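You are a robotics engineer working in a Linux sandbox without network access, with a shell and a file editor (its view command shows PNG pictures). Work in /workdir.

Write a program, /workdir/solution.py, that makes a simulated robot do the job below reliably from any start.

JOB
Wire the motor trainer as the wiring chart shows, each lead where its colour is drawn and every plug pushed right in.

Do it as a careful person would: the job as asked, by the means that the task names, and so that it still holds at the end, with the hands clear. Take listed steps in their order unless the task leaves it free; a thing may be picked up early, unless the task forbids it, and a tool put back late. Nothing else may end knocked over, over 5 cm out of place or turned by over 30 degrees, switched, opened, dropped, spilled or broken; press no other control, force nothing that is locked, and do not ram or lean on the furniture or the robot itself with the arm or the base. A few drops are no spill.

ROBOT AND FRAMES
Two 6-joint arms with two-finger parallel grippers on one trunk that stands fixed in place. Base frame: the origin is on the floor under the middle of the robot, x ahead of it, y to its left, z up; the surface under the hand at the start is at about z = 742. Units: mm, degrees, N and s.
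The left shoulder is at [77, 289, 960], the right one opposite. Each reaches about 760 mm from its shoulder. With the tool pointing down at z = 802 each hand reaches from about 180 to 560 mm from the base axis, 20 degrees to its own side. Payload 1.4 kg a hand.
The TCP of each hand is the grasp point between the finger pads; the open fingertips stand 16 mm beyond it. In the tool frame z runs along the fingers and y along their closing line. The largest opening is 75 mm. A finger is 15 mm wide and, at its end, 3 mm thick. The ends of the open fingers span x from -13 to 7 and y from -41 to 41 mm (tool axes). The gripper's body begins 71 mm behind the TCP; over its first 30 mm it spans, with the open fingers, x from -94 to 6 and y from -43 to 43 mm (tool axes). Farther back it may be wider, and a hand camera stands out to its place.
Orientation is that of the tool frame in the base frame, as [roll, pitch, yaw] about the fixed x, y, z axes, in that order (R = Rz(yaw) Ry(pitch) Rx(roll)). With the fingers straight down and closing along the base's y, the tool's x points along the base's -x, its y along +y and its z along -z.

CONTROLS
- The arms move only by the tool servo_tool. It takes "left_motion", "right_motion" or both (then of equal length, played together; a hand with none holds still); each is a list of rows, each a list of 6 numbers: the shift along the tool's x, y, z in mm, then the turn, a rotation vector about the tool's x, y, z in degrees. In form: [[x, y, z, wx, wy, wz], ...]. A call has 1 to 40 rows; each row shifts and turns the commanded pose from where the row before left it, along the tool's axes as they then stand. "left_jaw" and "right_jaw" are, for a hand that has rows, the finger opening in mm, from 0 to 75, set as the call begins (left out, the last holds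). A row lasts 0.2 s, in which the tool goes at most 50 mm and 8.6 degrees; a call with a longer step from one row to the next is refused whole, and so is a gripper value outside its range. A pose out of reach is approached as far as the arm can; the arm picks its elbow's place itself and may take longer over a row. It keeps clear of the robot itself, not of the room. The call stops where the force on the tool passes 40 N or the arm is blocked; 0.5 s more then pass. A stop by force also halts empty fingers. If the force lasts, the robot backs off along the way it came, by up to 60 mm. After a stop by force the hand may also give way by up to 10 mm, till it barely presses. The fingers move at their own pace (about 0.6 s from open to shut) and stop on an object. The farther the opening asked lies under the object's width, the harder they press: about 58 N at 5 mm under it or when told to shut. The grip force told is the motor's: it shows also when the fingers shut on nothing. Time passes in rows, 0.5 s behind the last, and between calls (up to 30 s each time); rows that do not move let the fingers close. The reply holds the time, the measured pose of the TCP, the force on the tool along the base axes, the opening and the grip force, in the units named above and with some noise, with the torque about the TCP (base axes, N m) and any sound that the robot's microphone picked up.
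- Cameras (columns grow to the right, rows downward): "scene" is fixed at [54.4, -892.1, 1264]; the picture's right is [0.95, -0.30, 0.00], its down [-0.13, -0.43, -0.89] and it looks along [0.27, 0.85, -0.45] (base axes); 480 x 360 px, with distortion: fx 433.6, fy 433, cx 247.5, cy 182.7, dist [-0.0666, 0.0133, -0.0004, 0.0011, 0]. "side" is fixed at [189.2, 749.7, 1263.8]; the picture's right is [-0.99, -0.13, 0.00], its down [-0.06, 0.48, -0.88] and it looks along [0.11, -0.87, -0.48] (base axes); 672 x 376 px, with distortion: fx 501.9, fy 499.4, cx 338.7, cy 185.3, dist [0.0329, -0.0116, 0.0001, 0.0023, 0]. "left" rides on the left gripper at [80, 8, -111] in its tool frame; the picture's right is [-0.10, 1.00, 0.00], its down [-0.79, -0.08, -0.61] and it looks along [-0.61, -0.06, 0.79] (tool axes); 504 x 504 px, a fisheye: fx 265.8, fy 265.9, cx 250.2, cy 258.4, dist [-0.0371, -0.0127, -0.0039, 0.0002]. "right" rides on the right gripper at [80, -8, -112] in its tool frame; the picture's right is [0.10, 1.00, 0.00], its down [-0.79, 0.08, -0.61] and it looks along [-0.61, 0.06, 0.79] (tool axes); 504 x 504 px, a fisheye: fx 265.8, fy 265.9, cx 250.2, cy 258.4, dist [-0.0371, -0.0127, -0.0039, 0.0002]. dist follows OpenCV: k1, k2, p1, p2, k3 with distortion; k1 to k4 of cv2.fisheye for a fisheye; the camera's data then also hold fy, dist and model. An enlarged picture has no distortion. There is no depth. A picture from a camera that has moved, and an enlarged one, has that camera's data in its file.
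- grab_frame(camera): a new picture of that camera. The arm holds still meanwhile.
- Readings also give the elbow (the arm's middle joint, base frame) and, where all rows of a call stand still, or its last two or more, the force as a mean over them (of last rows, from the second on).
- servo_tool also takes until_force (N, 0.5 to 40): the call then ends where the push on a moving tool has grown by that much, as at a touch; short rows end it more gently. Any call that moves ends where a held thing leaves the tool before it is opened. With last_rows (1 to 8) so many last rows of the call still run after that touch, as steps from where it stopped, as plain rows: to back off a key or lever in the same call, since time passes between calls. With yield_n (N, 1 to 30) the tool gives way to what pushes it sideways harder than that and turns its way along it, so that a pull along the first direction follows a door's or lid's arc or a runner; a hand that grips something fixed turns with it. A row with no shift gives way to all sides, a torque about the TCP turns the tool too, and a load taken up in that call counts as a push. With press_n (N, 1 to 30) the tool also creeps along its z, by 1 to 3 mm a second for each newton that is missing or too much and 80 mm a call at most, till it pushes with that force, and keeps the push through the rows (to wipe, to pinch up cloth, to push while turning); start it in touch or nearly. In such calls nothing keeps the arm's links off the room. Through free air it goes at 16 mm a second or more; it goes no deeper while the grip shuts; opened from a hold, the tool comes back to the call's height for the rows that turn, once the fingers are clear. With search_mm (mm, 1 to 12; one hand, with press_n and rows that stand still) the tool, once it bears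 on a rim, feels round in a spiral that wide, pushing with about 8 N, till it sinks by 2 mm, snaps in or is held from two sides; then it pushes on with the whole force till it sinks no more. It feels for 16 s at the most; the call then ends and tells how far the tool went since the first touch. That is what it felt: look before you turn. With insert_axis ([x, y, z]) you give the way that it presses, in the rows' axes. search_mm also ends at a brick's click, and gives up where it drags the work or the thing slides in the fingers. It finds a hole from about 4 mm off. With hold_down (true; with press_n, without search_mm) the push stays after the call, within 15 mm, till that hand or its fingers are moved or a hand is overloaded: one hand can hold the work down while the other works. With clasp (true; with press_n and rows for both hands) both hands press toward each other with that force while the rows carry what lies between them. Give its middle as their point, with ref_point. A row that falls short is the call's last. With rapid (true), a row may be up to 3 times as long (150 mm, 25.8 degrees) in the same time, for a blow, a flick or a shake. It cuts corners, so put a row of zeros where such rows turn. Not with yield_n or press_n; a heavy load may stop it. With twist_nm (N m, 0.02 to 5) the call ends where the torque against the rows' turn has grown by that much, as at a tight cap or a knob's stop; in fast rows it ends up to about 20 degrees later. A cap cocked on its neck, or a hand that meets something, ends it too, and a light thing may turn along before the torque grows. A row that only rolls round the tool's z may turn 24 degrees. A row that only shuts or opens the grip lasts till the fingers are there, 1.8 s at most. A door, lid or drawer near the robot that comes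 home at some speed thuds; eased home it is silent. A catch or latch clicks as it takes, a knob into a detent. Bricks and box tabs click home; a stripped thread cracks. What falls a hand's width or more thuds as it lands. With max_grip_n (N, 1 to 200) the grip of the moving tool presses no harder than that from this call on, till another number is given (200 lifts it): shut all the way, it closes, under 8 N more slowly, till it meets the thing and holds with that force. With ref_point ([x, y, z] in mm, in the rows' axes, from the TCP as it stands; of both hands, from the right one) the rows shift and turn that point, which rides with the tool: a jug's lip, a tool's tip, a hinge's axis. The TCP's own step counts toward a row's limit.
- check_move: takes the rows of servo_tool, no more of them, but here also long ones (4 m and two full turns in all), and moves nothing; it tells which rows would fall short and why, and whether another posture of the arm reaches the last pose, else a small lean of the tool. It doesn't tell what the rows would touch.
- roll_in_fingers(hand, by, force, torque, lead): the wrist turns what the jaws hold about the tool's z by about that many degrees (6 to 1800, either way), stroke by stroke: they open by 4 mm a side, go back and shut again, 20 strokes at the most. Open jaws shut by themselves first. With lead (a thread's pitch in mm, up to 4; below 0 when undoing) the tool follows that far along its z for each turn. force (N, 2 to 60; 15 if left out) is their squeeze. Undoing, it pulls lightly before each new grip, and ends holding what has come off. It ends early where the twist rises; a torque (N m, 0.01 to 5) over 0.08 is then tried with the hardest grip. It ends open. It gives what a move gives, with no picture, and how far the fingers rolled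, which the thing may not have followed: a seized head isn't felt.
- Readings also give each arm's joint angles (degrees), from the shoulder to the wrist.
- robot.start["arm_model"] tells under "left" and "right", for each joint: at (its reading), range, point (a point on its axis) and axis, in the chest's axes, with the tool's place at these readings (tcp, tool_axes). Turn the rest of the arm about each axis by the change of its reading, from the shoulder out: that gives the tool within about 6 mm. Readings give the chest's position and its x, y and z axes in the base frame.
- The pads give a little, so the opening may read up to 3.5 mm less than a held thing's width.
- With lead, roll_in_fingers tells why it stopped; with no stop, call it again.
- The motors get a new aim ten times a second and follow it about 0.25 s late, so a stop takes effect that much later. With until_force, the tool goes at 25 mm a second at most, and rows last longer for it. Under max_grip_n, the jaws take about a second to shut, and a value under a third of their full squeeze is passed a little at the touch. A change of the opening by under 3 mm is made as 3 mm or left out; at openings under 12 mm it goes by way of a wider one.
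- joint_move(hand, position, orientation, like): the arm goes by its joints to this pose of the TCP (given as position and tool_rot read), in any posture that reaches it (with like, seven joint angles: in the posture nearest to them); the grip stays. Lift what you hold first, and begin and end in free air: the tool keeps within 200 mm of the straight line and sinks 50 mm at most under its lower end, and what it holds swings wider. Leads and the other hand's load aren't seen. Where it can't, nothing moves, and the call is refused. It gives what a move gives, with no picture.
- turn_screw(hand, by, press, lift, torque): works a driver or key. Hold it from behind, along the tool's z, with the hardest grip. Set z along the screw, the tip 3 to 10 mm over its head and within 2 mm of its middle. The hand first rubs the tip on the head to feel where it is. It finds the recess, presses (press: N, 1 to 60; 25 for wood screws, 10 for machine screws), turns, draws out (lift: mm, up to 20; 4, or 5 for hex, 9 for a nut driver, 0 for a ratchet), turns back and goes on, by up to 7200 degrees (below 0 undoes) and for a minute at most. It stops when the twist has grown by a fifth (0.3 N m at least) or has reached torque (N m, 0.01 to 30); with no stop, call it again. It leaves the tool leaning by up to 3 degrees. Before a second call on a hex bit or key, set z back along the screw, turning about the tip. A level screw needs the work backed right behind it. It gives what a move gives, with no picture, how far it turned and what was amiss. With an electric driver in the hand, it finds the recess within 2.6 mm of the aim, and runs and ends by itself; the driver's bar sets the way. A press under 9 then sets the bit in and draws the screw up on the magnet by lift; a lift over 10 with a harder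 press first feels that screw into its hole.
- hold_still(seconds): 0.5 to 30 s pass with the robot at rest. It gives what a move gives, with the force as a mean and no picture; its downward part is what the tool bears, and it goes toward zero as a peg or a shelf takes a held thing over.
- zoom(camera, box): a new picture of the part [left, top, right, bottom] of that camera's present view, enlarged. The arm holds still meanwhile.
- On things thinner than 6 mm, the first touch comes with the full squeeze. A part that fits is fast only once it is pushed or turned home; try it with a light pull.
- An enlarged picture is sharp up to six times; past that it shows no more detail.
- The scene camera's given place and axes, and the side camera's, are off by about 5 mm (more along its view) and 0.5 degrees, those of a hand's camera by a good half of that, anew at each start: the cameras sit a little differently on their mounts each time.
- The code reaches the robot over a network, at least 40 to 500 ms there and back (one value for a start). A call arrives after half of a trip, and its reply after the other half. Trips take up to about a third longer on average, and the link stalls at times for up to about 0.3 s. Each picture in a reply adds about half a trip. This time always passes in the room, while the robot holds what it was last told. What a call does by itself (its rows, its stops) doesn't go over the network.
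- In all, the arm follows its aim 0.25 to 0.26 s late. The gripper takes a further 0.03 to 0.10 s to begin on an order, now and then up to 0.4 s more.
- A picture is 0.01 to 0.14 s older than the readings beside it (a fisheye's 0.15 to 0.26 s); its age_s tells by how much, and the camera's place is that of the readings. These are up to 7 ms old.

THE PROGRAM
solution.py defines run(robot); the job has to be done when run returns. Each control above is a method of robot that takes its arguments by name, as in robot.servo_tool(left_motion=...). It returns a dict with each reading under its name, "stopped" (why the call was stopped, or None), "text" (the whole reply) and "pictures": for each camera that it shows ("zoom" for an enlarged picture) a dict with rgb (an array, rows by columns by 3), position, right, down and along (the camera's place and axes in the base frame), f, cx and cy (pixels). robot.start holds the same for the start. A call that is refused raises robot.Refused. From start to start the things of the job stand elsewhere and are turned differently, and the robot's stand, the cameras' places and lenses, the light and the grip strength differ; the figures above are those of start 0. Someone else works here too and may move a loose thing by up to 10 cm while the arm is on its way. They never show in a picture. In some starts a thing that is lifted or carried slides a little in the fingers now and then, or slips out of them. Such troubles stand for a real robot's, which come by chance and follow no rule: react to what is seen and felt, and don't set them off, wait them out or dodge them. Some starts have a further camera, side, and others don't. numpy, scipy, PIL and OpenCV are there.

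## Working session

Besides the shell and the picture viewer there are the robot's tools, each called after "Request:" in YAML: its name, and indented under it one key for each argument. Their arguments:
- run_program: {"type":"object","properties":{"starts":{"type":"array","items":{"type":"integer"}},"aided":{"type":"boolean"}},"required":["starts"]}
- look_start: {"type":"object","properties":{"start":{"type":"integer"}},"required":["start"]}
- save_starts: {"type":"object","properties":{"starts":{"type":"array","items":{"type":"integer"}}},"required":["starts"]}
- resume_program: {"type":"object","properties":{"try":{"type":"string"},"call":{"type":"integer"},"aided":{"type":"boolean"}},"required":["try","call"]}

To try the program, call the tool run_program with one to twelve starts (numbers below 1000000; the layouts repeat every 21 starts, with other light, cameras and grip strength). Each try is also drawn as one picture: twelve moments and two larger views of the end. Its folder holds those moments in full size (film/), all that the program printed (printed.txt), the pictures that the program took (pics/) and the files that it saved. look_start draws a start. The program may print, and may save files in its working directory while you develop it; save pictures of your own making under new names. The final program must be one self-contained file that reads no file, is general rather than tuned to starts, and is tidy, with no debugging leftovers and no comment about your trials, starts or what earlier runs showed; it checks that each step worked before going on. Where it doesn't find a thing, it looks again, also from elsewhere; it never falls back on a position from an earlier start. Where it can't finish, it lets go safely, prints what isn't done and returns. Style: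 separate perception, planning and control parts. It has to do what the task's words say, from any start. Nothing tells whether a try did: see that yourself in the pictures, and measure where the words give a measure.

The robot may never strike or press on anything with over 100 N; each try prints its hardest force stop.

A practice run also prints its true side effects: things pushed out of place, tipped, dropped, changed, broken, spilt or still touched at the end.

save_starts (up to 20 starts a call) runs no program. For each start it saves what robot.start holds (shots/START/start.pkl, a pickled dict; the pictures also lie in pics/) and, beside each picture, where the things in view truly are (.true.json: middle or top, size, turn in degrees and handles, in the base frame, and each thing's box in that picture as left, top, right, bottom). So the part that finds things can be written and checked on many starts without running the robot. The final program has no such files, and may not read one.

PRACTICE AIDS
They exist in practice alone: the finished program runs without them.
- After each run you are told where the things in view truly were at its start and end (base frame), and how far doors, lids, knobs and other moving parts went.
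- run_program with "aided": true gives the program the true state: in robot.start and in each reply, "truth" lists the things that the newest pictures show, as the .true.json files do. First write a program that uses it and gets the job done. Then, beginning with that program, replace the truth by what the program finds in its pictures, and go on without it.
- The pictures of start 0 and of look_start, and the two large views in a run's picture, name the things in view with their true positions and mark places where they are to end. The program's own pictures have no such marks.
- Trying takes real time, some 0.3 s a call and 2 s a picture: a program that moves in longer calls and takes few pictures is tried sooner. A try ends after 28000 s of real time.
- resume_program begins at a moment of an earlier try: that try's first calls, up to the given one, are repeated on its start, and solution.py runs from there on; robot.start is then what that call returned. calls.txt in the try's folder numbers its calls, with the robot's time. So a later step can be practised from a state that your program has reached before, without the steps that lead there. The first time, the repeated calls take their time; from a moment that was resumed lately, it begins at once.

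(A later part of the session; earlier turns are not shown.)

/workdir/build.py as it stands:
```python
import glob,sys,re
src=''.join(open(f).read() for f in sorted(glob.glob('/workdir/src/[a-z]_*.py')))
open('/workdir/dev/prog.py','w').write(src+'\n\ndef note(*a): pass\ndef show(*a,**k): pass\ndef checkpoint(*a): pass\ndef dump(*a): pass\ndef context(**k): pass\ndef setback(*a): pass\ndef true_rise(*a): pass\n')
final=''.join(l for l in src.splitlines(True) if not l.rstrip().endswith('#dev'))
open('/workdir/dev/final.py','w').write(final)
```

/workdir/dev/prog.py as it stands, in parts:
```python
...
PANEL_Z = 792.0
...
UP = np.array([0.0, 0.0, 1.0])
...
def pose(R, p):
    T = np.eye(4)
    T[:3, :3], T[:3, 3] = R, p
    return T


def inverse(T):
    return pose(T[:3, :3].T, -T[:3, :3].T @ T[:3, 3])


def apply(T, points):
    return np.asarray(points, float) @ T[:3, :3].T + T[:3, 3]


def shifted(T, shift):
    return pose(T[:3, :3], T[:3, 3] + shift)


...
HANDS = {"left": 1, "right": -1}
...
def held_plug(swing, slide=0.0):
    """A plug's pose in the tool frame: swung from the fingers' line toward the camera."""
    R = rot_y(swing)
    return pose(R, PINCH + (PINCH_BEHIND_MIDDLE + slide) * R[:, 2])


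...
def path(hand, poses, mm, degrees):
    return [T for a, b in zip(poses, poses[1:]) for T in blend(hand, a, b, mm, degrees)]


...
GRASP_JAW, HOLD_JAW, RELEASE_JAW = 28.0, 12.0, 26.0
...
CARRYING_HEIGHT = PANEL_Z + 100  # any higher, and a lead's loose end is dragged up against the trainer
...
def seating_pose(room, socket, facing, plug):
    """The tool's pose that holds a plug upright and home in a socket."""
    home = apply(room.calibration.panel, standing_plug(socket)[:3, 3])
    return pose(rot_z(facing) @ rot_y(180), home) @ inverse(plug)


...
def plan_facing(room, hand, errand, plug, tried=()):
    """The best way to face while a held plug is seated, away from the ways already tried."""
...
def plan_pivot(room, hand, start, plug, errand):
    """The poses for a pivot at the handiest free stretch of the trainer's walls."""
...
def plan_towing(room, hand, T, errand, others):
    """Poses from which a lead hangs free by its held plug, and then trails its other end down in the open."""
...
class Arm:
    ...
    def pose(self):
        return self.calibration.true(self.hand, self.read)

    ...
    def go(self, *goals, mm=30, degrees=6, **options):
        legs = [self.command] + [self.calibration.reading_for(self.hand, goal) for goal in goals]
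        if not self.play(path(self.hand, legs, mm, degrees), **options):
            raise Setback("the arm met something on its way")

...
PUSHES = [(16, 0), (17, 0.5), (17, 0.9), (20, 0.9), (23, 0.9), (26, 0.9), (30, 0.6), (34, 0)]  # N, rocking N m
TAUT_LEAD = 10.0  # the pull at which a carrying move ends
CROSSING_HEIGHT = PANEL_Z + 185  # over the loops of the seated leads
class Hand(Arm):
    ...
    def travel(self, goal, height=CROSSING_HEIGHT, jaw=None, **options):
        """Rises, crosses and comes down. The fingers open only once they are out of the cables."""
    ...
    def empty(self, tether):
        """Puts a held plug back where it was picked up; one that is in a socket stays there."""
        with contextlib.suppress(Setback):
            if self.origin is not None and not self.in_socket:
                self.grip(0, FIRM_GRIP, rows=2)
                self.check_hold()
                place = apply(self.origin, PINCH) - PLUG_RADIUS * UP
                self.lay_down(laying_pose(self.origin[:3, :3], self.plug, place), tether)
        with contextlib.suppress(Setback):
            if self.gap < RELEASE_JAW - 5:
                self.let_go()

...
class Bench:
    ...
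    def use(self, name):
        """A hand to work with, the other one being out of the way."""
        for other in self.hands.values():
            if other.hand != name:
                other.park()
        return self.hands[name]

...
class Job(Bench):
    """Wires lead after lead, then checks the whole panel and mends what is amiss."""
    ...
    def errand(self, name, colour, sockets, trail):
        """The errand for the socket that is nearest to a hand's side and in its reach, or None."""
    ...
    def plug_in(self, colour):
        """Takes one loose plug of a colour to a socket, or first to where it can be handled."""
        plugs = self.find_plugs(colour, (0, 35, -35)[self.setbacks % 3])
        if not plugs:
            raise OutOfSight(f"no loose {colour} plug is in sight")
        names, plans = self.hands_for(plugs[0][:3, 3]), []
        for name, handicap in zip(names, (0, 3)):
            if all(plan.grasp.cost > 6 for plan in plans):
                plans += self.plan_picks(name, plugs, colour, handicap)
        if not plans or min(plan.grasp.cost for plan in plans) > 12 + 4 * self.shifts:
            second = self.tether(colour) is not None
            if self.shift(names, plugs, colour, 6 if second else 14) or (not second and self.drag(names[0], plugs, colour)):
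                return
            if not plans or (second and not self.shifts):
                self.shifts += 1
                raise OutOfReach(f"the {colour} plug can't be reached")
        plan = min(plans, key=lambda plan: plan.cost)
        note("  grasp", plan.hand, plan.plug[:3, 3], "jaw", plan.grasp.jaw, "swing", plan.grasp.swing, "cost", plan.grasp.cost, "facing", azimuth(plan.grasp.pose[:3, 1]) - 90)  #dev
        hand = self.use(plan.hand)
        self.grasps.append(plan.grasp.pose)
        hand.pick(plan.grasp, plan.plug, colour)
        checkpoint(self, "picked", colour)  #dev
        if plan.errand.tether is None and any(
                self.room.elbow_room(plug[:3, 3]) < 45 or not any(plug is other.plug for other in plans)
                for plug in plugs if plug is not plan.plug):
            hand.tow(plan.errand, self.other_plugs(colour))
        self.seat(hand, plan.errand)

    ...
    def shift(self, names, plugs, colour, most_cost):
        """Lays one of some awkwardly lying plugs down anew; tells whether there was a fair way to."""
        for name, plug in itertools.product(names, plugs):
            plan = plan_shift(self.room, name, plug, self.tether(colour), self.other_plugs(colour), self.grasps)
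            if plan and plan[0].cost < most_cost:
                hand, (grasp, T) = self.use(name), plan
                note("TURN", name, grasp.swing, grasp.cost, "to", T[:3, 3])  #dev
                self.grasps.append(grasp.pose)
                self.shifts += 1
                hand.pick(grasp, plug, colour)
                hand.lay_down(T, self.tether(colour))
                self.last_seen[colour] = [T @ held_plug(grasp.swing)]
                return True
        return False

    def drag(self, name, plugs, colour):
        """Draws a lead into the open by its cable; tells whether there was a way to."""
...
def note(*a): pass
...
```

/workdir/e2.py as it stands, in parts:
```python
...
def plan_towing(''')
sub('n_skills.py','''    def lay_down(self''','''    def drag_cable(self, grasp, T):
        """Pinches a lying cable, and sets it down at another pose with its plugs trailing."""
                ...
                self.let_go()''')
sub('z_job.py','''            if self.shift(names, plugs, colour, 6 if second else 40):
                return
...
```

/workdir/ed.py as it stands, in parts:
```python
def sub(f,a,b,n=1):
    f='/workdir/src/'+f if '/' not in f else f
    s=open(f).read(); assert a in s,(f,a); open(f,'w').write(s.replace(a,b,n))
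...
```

View /workdir/v/a.png

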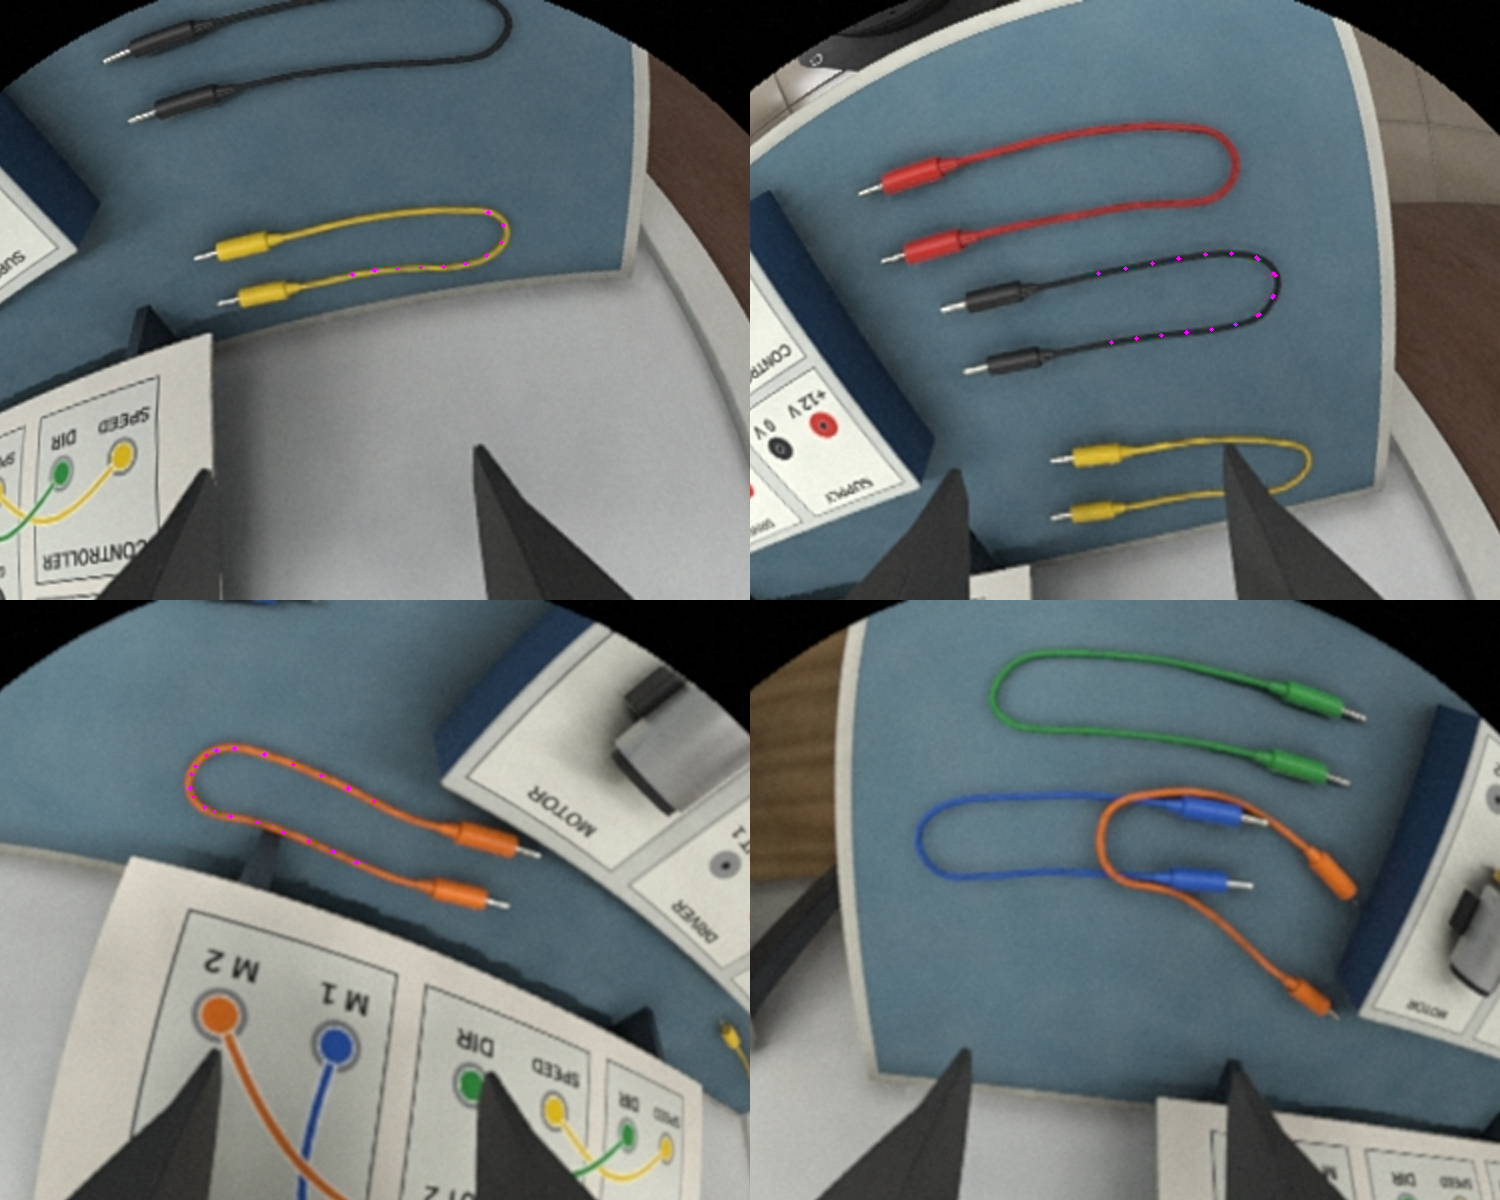

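```bash
cd /workdir && for f in runs/03[2-9]_start*/log.txt; do grep -B1 -E "STOP.*force on the tool" $f | grep -v "^--" | sed -E 's/stopped in row ([0-9]+) \((left|right) hand\): the force on the tool/r\1/; s/; the commanded.*\[/ [/; s/\(the reading.*\[/ [/; s/  */ /g' | cut -c1-70 | paste - - | sed "s/^/${f:5:3} ${f:14:3} /"; done | cut -c1-170
```

```text
032 107  469 PIVOT 9.14 to 24 [179.2 -60. 36.3]	 470 STOP right r4 changed by as much as was asked [-5.2 -7.3 -1.7]
032 114  386 PIVOT 8.67 to 32 [ -25. -132.8 30.1]	 387 STOP left r2 changed by as much as was asked [-2.7 1.2 -0.8]
032 116  136 PIVOT 21.69 to 32 [ -25. -135.4 38.1]	 137 STOP left r3 changed by as much as was asked [-2.1 0.5 -1. ]
032 116  520 SETBACK the plug can't be made out in the fingers	 522 STOP right r2 changed by as much as was asked [ 0.2 -0.4 -0.9]
032 122  483 desc 8 [ 6.5 -0.4 25.6]	 484 STOP right r5 passed its limit at 47 N [-0.5 -1. 0.6]
032 122  778 tip [ 0.7 -3.3 -12.3] [-2.4 -1.1 17.3] None	 779 STOP right r6 passed its limit at 40 N [2.1 0.3 1.7]
032 123  253 SETBACK the pin doesn't find its socket	 255 STOP left r3 changed by as much as was asked [-2.3 1.4 0.6]
036 127  84 reshut 24.6	 86 STOP left r1 passed its limit at 40 N [-0.8 -0.9 3.9]
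036 131  508 SETBACK the plug can't be made out in the fingers	 510 STOP right r1 changed by as much as was asked [5. 6.2 1.8]
036 136  877 tip [ -2. 0.9 -18.4] [-1.7 0.2 20.3] [-0. 6. 3. 0. 2. 0.] None	 878 STOP left r13 passed its limit at 40 N [0.3 0.7 2.6]
038 147  594 lean [ 0. 0. -1.]	 595 STOP right r6 passed its limit at 40 N [-0.6 -1.5 0.4]
038 149  763 TOW [260. -90. 330.] [ 404.2 -266.3 1122. ]	 764 STOP right r3 changed by as much as was asked [-2.2 0. -2. ]
038 150  589 reshut 20.7	 591 STOP right r1 passed its limit at 42 N [-2.4 -1.3 4.4]
038 150  611 reshut 20.7	 613 STOP right r1 passed its limit at 40 N [-2.9 -1.1 2.2]
038 153  488 PIVOT 9.51 to 20 [179.2 -60. 38.3]	 489 STOP right r6 changed by as much as was asked [-1.7 -2.4 -1.4]
038 153  582 TOW [290. -30. 330.] [ 368.4 -269.1 1122. ]	 583 STOP right r8 changed by as much as was asked [0.8 0.5 0.5]
038 157  216 TOW [-260. 30. 330.] [ 360.3 293.6 1122. ]	 217 STOP left r5 changed by as much as was asked [-1.2 0.8 -1.9]
039 156  42 cable 2.2 23.7	 43 STOP left r5 changed by as much as was asked [-2.8 1.1 -0.8]
```

```bash
cd /workdir && cat > solution.py <<'E'
import sys; sys.path.insert(0,'/workdir/dev'); import harness
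import prog
from prog import *
def run(robot):
    def wire(self):
        for name,sockets in (('left',(1,6)),('right',(9,3))):
            hand=self.use(name)
            for socket in sockets:
                e=self.errand(name,'red',[socket],apply(self.calibration.panel,[-300*HANDS[name],0,0]))
                if e is None: continue
                plug=held_plug(e.swing); f=plan_facing(self.room,name,e,plug)
                S=shifted(seating_pose(self.room,socket,f,plug),34*UP)
                way=plan_towing(self.room,name,S,e,[]); piv=plan_pivot(self.room,name,S,held_plug(5),e)
                for tag,goal,h in (('tow',way[0],(CARRYING_HEIGHT,way[0][2,3])),('piv',piv.near[0],(PANEL_Z+155,CARRYING_HEIGHT))):
                    for force in (5,7,9,12):
                        hand.travel(S,jaw=12)
                        try: hand.travel(goal,h,mm=20,until_force=force); prog.note('RES',name,socket,tag,force,'ok'); break
                        except Setback: prog.note('RES',name,socket,tag,force,'stop',hand.reply['stopped'][:18],apply(inverse(self.calibration.panel),hand.pose[:3,3]).round())
        self.wiring={'a':[]}
    Job.wire=wire
    harness.go(robot)
E
```

```text
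(no output)
```

Request:
run_program:
  starts: [153,157,149]

```text
start 153: the program ran to its end; ended at 323 s after 78 calls; force stops 0; side effects: none; picture: runs/040_start153/film.png
truly, at the start (base frame, mm): red patch lead middle [325.0, 331.0, 745.0]; red plug middle [326.0, 234.0, 748.0], turned 14.0 degrees; red plug middle [367.0, 243.0, 748.0], turned 14.0 degrees; black patch lead middle [442.0, 333.0, 745.0]; black plug middle [408.0, 243.0, 748.0], turned -6.0 degrees; black plug middle [450.0, 237.0, 748.0], turned 168.0 degrees; yellow patch lead middle [557.0, 331.0, 745.0]; yellow plug middle [517.0, 242.0, 748.0], turned -10.0 degrees; yellow plug middle [558.0, 234.0, 748.0], turned -10.0 degrees; green patch lead middle [389.0, -275.0, 746.0]; green plug middle [317.0, -211.0, 748.0], turned 36.0 degrees; green plug middle [350.0, -186.0, 748.0], turned 36.0 degrees; blue patch lead middle [415.0, -285.0, 746.0]; blue plug middle [404.0, -188.0, 748.0], turned -175.0 degrees; blue plug middle [447.0, -194.0, 748.0], turned 174.0 degrees; orange patch lead middle [501.0, -320.0, 745.0]
truly, at the end (base frame, mm): red patch lead middle [325.0, 331.0, 745.0]; red plug middle [326.0, 234.0, 748.0], turned 14.0 degrees; red plug middle [367.0, 243.0, 748.0], turned 14.0 degrees; black patch lead middle [442.0, 333.0, 745.0]; black plug middle [408.0, 243.0, 748.0], turned -6.0 degrees; black plug middle [450.0, 237.0, 748.0], turned 168.0 degrees; yellow patch lead middle [557.0, 331.0, 745.0]; yellow plug middle [517.0, 242.0, 748.0], turned -10.0 degrees; yellow plug middle [558.0, 234.0, 748.0], turned -10.0 degrees; green patch lead middle [389.0, -275.0, 746.0]; green plug middle [317.0, -211.0, 748.0], turned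 36.0 degrees; green plug middle [350.0, -186.0, 748.0], turned 36.0 degrees; blue patch lead middle [415.0, -285.0, 746.0]; blue plug middle [404.0, -188.0, 748.0], turned -175.0 degrees; blue plug middle [447.0, -194.0, 748.0], turned 174.0 degrees; orange patch lead middle [501.0, -320.0, 745.0]

start 157: the program ran to its end; ended at 294 s after 64 calls; force stops 0; side effects: none; picture: runs/040_start157/film.png
truly, at the start (base frame, mm): red patch lead middle [323.0, 354.0, 746.0]; red plug middle [270.0, 272.0, 748.0], turned 160.0 degrees; red plug middle [303.0, 263.0, 748.0], turned 156.0 degrees; black patch lead middle [372.0, 319.0, 746.0]; black plug middle [358.0, 225.0, 748.0], turned 3.0 degrees; black plug middle [399.0, 225.0, 748.0], turned 3.0 degrees; yellow patch lead middle [491.0, 323.0, 745.0]; yellow plug middle [453.0, 234.0, 748.0], turned -9.0 degrees; yellow plug middle [494.0, 227.0, 748.0], turned -9.0 degrees; green patch lead middle [304.0, -280.0, 745.0]; green plug middle [278.0, -187.0, 748.0], turned -178.0 degrees; green plug middle [320.0, -185.0, 748.0], turned 4.0 degrees; blue patch lead middle [392.0, -315.0, 745.0]; blue plug middle [358.0, -224.0, 748.0], turned 8.0 degrees; blue plug middle [399.0, -219.0, 748.0], turned -173.0 degrees; orange patch lead middle [506.0, -150.0, 745.0]
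truly, at the end (base frame, mm): red patch lead middle [323.0, 354.0, 746.0]; red plug middle [270.0, 272.0, 748.0], turned 160.0 degrees; red plug middle [303.0, 263.0, 748.0], turned 156.0 degrees; black patch lead middle [372.0, 319.0, 746.0]; black plug middle [358.0, 225.0, 748.0], turned 3.0 degrees; black plug middle [399.0, 225.0, 748.0], turned 3.0 degrees; yellow patch lead middle [491.0, 323.0, 745.0]; yellow plug middle [453.0, 234.0, 748.0], turned -9.0 degrees; yellow plug middle [494.0, 227.0, 748.0], turned -9.0 degrees; green patch lead middle [304.0, -280.0, 745.0]; green plug middle [278.0, -187.0, 748.0], turned -178.0 degrees; green plug middle [320.0, -185.0, 748.0], turned 4.0 degrees; blue patch lead middle [392.0, -315.0, 745.0]; blue plug middle [358.0, -224.0, 748.0], turned 8.0 degrees; blue plug middle [399.0, -219.0, 748.0], turned -173.0 degrees; orange patch lead middle [506.0, -150.0, 745.0]

start 149: the program ran to its end; ended at 333 s after 84 calls; force stops 0; side effects: none; picture: runs/040_start149/film.png
truly, at the start (base frame, mm): red patch lead middle [311.0, 361.0, 745.0]; red plug middle [314.0, 264.0, 748.0], turned 15.0 degrees; red plug middle [354.0, 274.0, 748.0], turned 15.0 degrees; black patch lead middle [442.0, 322.0, 745.0]; black plug middle [418.0, 228.0, 748.0], turned 0.0 degrees; black plug middle [460.0, 227.0, 748.0], turned 174.0 degrees; yellow patch lead middle [507.0, 318.0, 745.0]; yellow plug middle [509.0, 221.0, 748.0], turned 15.0 degrees; yellow plug middle [550.0, 231.0, 748.0], turned 15.0 degrees; green patch lead middle [335.0, -299.0, 745.0]; green plug middle [296.0, -210.0, 748.0], turned -170.0 degrees; green plug middle [337.0, -203.0, 748.0], turned 12.0 degrees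; blue patch lead middle [401.0, -311.0, 745.0]; blue plug middle [381.0, -216.0, 748.0], turned 0.0 degrees; blue plug middle [423.0, -216.0, 748.0], turned 179.0 degrees; orange patch lead middle [491.0, -317.0, 745.0]
truly, at the end (base frame, mm): red patch lead middle [311.0, 361.0, 745.0]; red plug middle [314.0, 264.0, 748.0], turned 15.0 degrees; red plug middle [354.0, 274.0, 748.0], turned 15.0 degrees; black patch lead middle [442.0, 322.0, 745.0]; black plug middle [418.0, 228.0, 748.0], turned 0.0 degrees; black plug middle [460.0, 227.0, 748.0], turned 174.0 degrees; yellow patch lead middle [507.0, 318.0, 745.0]; yellow plug middle [509.0, 221.0, 748.0], turned 15.0 degrees; yellow plug middle [550.0, 231.0, 748.0], turned 15.0 degrees; green patch lead middle [335.0, -299.0, 745.0]; green plug middle [296.0, -210.0, 748.0], turned -170.0 degrees; green plug middle [337.0, -203.0, 748.0], turned 12.0 degrees; blue patch lead middle [401.0, -311.0, 745.0]; blue plug middle [381.0, -216.0, 748.0], turned 0.0 degrees; blue plug middle [423.0, -216.0, 748.0], turned 179.0 degrees; orange patch lead middle [491.0, -317.0, 745.0]
```

```bash
cd /workdir && for s in 153 157 149; do grep -h -E "RES|Error" runs/040_start$s/log.txt | sed -E 's/ *[0-9]+ RES //; s/stop stopped in //; s/  */ /g' | tr '\n' ';'; echo; done
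```

```text
left 1 tow 5 row 2 ( [-84. 36. 82.];left 1 tow 7 row 1 ( [-79. 35. 72.];left 1 tow 9 ok;left 1 piv 5 row 1 ( [-82. 32. 70.];left 1 piv 7 row 1 ( [-81. 37. 75.];left 1 piv 9 ok;left 6 tow 5 row 1 ( [-23. 5. 70.];left 6 tow 7 row 3 ( [-31. -2. 100.];left 6 tow 9 ok;left 6 piv 5 row 1 ( [-25. 7. 71.];left 6 piv 7 row 1 ( [-22. 2. 69.];left 6 piv 9 ok;right 9 tow 5 row 3 ( [ 31. -61. 95.];right 9 tow 7 row 3 ( [ 24. -55. 99.];right 9 tow 9 ok;right 9 piv 5 row 1 ( [ 25. -56. 73.];right 9 piv 7 ok;right 3 tow 5 row 1 ( [-79. -64. 71.];right 3 tow 7 row 3 ( [-82. -59. 102.];right 3 tow 9 row 3 ( [-77. -62. 101.];right 3 tow 12 ok;right 3 piv 5 row 1 ( [-80. -61. 71.];right 3 piv 7 row 6 ( [-58. -71. 151.];right 3 piv 9 row 6 ( [-61. -72. 154.];right 3 piv 12 ok;
left 1 tow 5 row 18 [-238. 32. 301.];left 1 tow 7 ok;left 1 piv 5 row 6 ( [-81. 34. 153.];left 1 piv 7 ok;left 6 tow 5 row 3 ( [-29. 6. 106.];left 6 tow 7 ok;left 6 piv 5 row 6 ( [-25. 2. 152.];left 6 piv 7 ok;right 9 tow 5 row 3 ( [ 29. -56. 99.];right 9 tow 7 ok;right 9 piv 5 row 6 ( [ 23. -56. 152.];right 9 piv 7 ok;right 3 tow 5 row 1 ( [-77. -54. 73.];right 3 tow 7 row 3 ( [-75. -57. 98.];right 3 tow 9 ok;right 3 piv 5 row 1 ( [-78. -55. 71.];right 3 piv 7 row 2 ( [-77. -57. 76.];right 3 piv 9 ok;
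left 1 tow 5 row 2 ( [-80. 32. 80.];left 1 tow 7 row 3 ( [-80. 32. 101.];left 1 tow 9 ok;left 1 piv 5 row 1 ( [-79. 33. 73.];left 1 piv 7 row 5 ( [-78. 34. 125.];left 1 piv 9 row 9 ( [-91. 29. 149.];left 1 piv 12 ok;left 6 tow 5 row 1 ( [-25. 4. 73.];left 6 tow 7 row 1 ( [-25. 3. 71.];left 6 tow 9 row 1 ( [-25. 2. 73.];left 6 tow 12 ok;left 6 piv 5 row 1 ( [-25. 6. 70.];left 6 piv 7 row 1 ( [-24. 3. 71.];left 6 piv 9 ok;right 9 tow 5 row 2 ( [ 27. -55. 75.];right 9 tow 7 row 3 ( [ 26. -58. 100.];right 9 tow 9 ok;right 9 piv 5 row 1 ( [ 24. -56. 72.];right 9 piv 7 row 1 ( [ 24. -57. 74.];right 9 piv 9 ok;right 3 tow 5 row 1 ( [-81. -61. 72.];right 3 tow 7 row 2 ( [-78. -60. 81.];right 3 tow 9 row 2 ( [-77. -60. 78.];right 3 tow 12 ok;right 3 piv 5 row 1 ( [-77. -60. 72.];right 3 piv 7 row 1 ( [-78. -60. 72.];right 3 piv 9 row 6 ( [-63. -73. 154.];right 3 piv 12 ok;
```

```bash
cd /workdir && cat > e3.py <<'E'
from ed import *
sub('n_skills.py','''TAUT_LEAD = 10.0  # the pull at which a carrying move ends''','''TAUT_LEAD = 15.0  # the pull at which a carrying move ends; the joints' friction alone shows as up to 11 N''')
sub('n_skills.py','''            if self.gap < RELEASE_JAW - 5:''','''            if self.plug is not None or self.gap < HOLD_JAW:''')
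sub('z_job.py','''            if self.shift(names, plugs, colour, 6 if second else 14) or (not second and self.drag(names[0], plugs, colour)):
                return
''','''            if (self.shift(names, plugs, colour, 6 if second else 10 + 8 * self.shifts)
                    or (not second and self.drag(names[0], plugs, colour))):
                return
''')
sub('z_job.py','''        self.grasps.append(grasp.pose)
        hand.drag_cable''','''        self.grasps.append(grasp.pose)
        self.shifts += 1
        hand.drag_cable''')
E
PYTHONPATH=/workdir python3 e3.py && python3 build.py && cp dev/prog.py dev/prog041.py && cp stub.py solution.py
```

```text
(no output)
```

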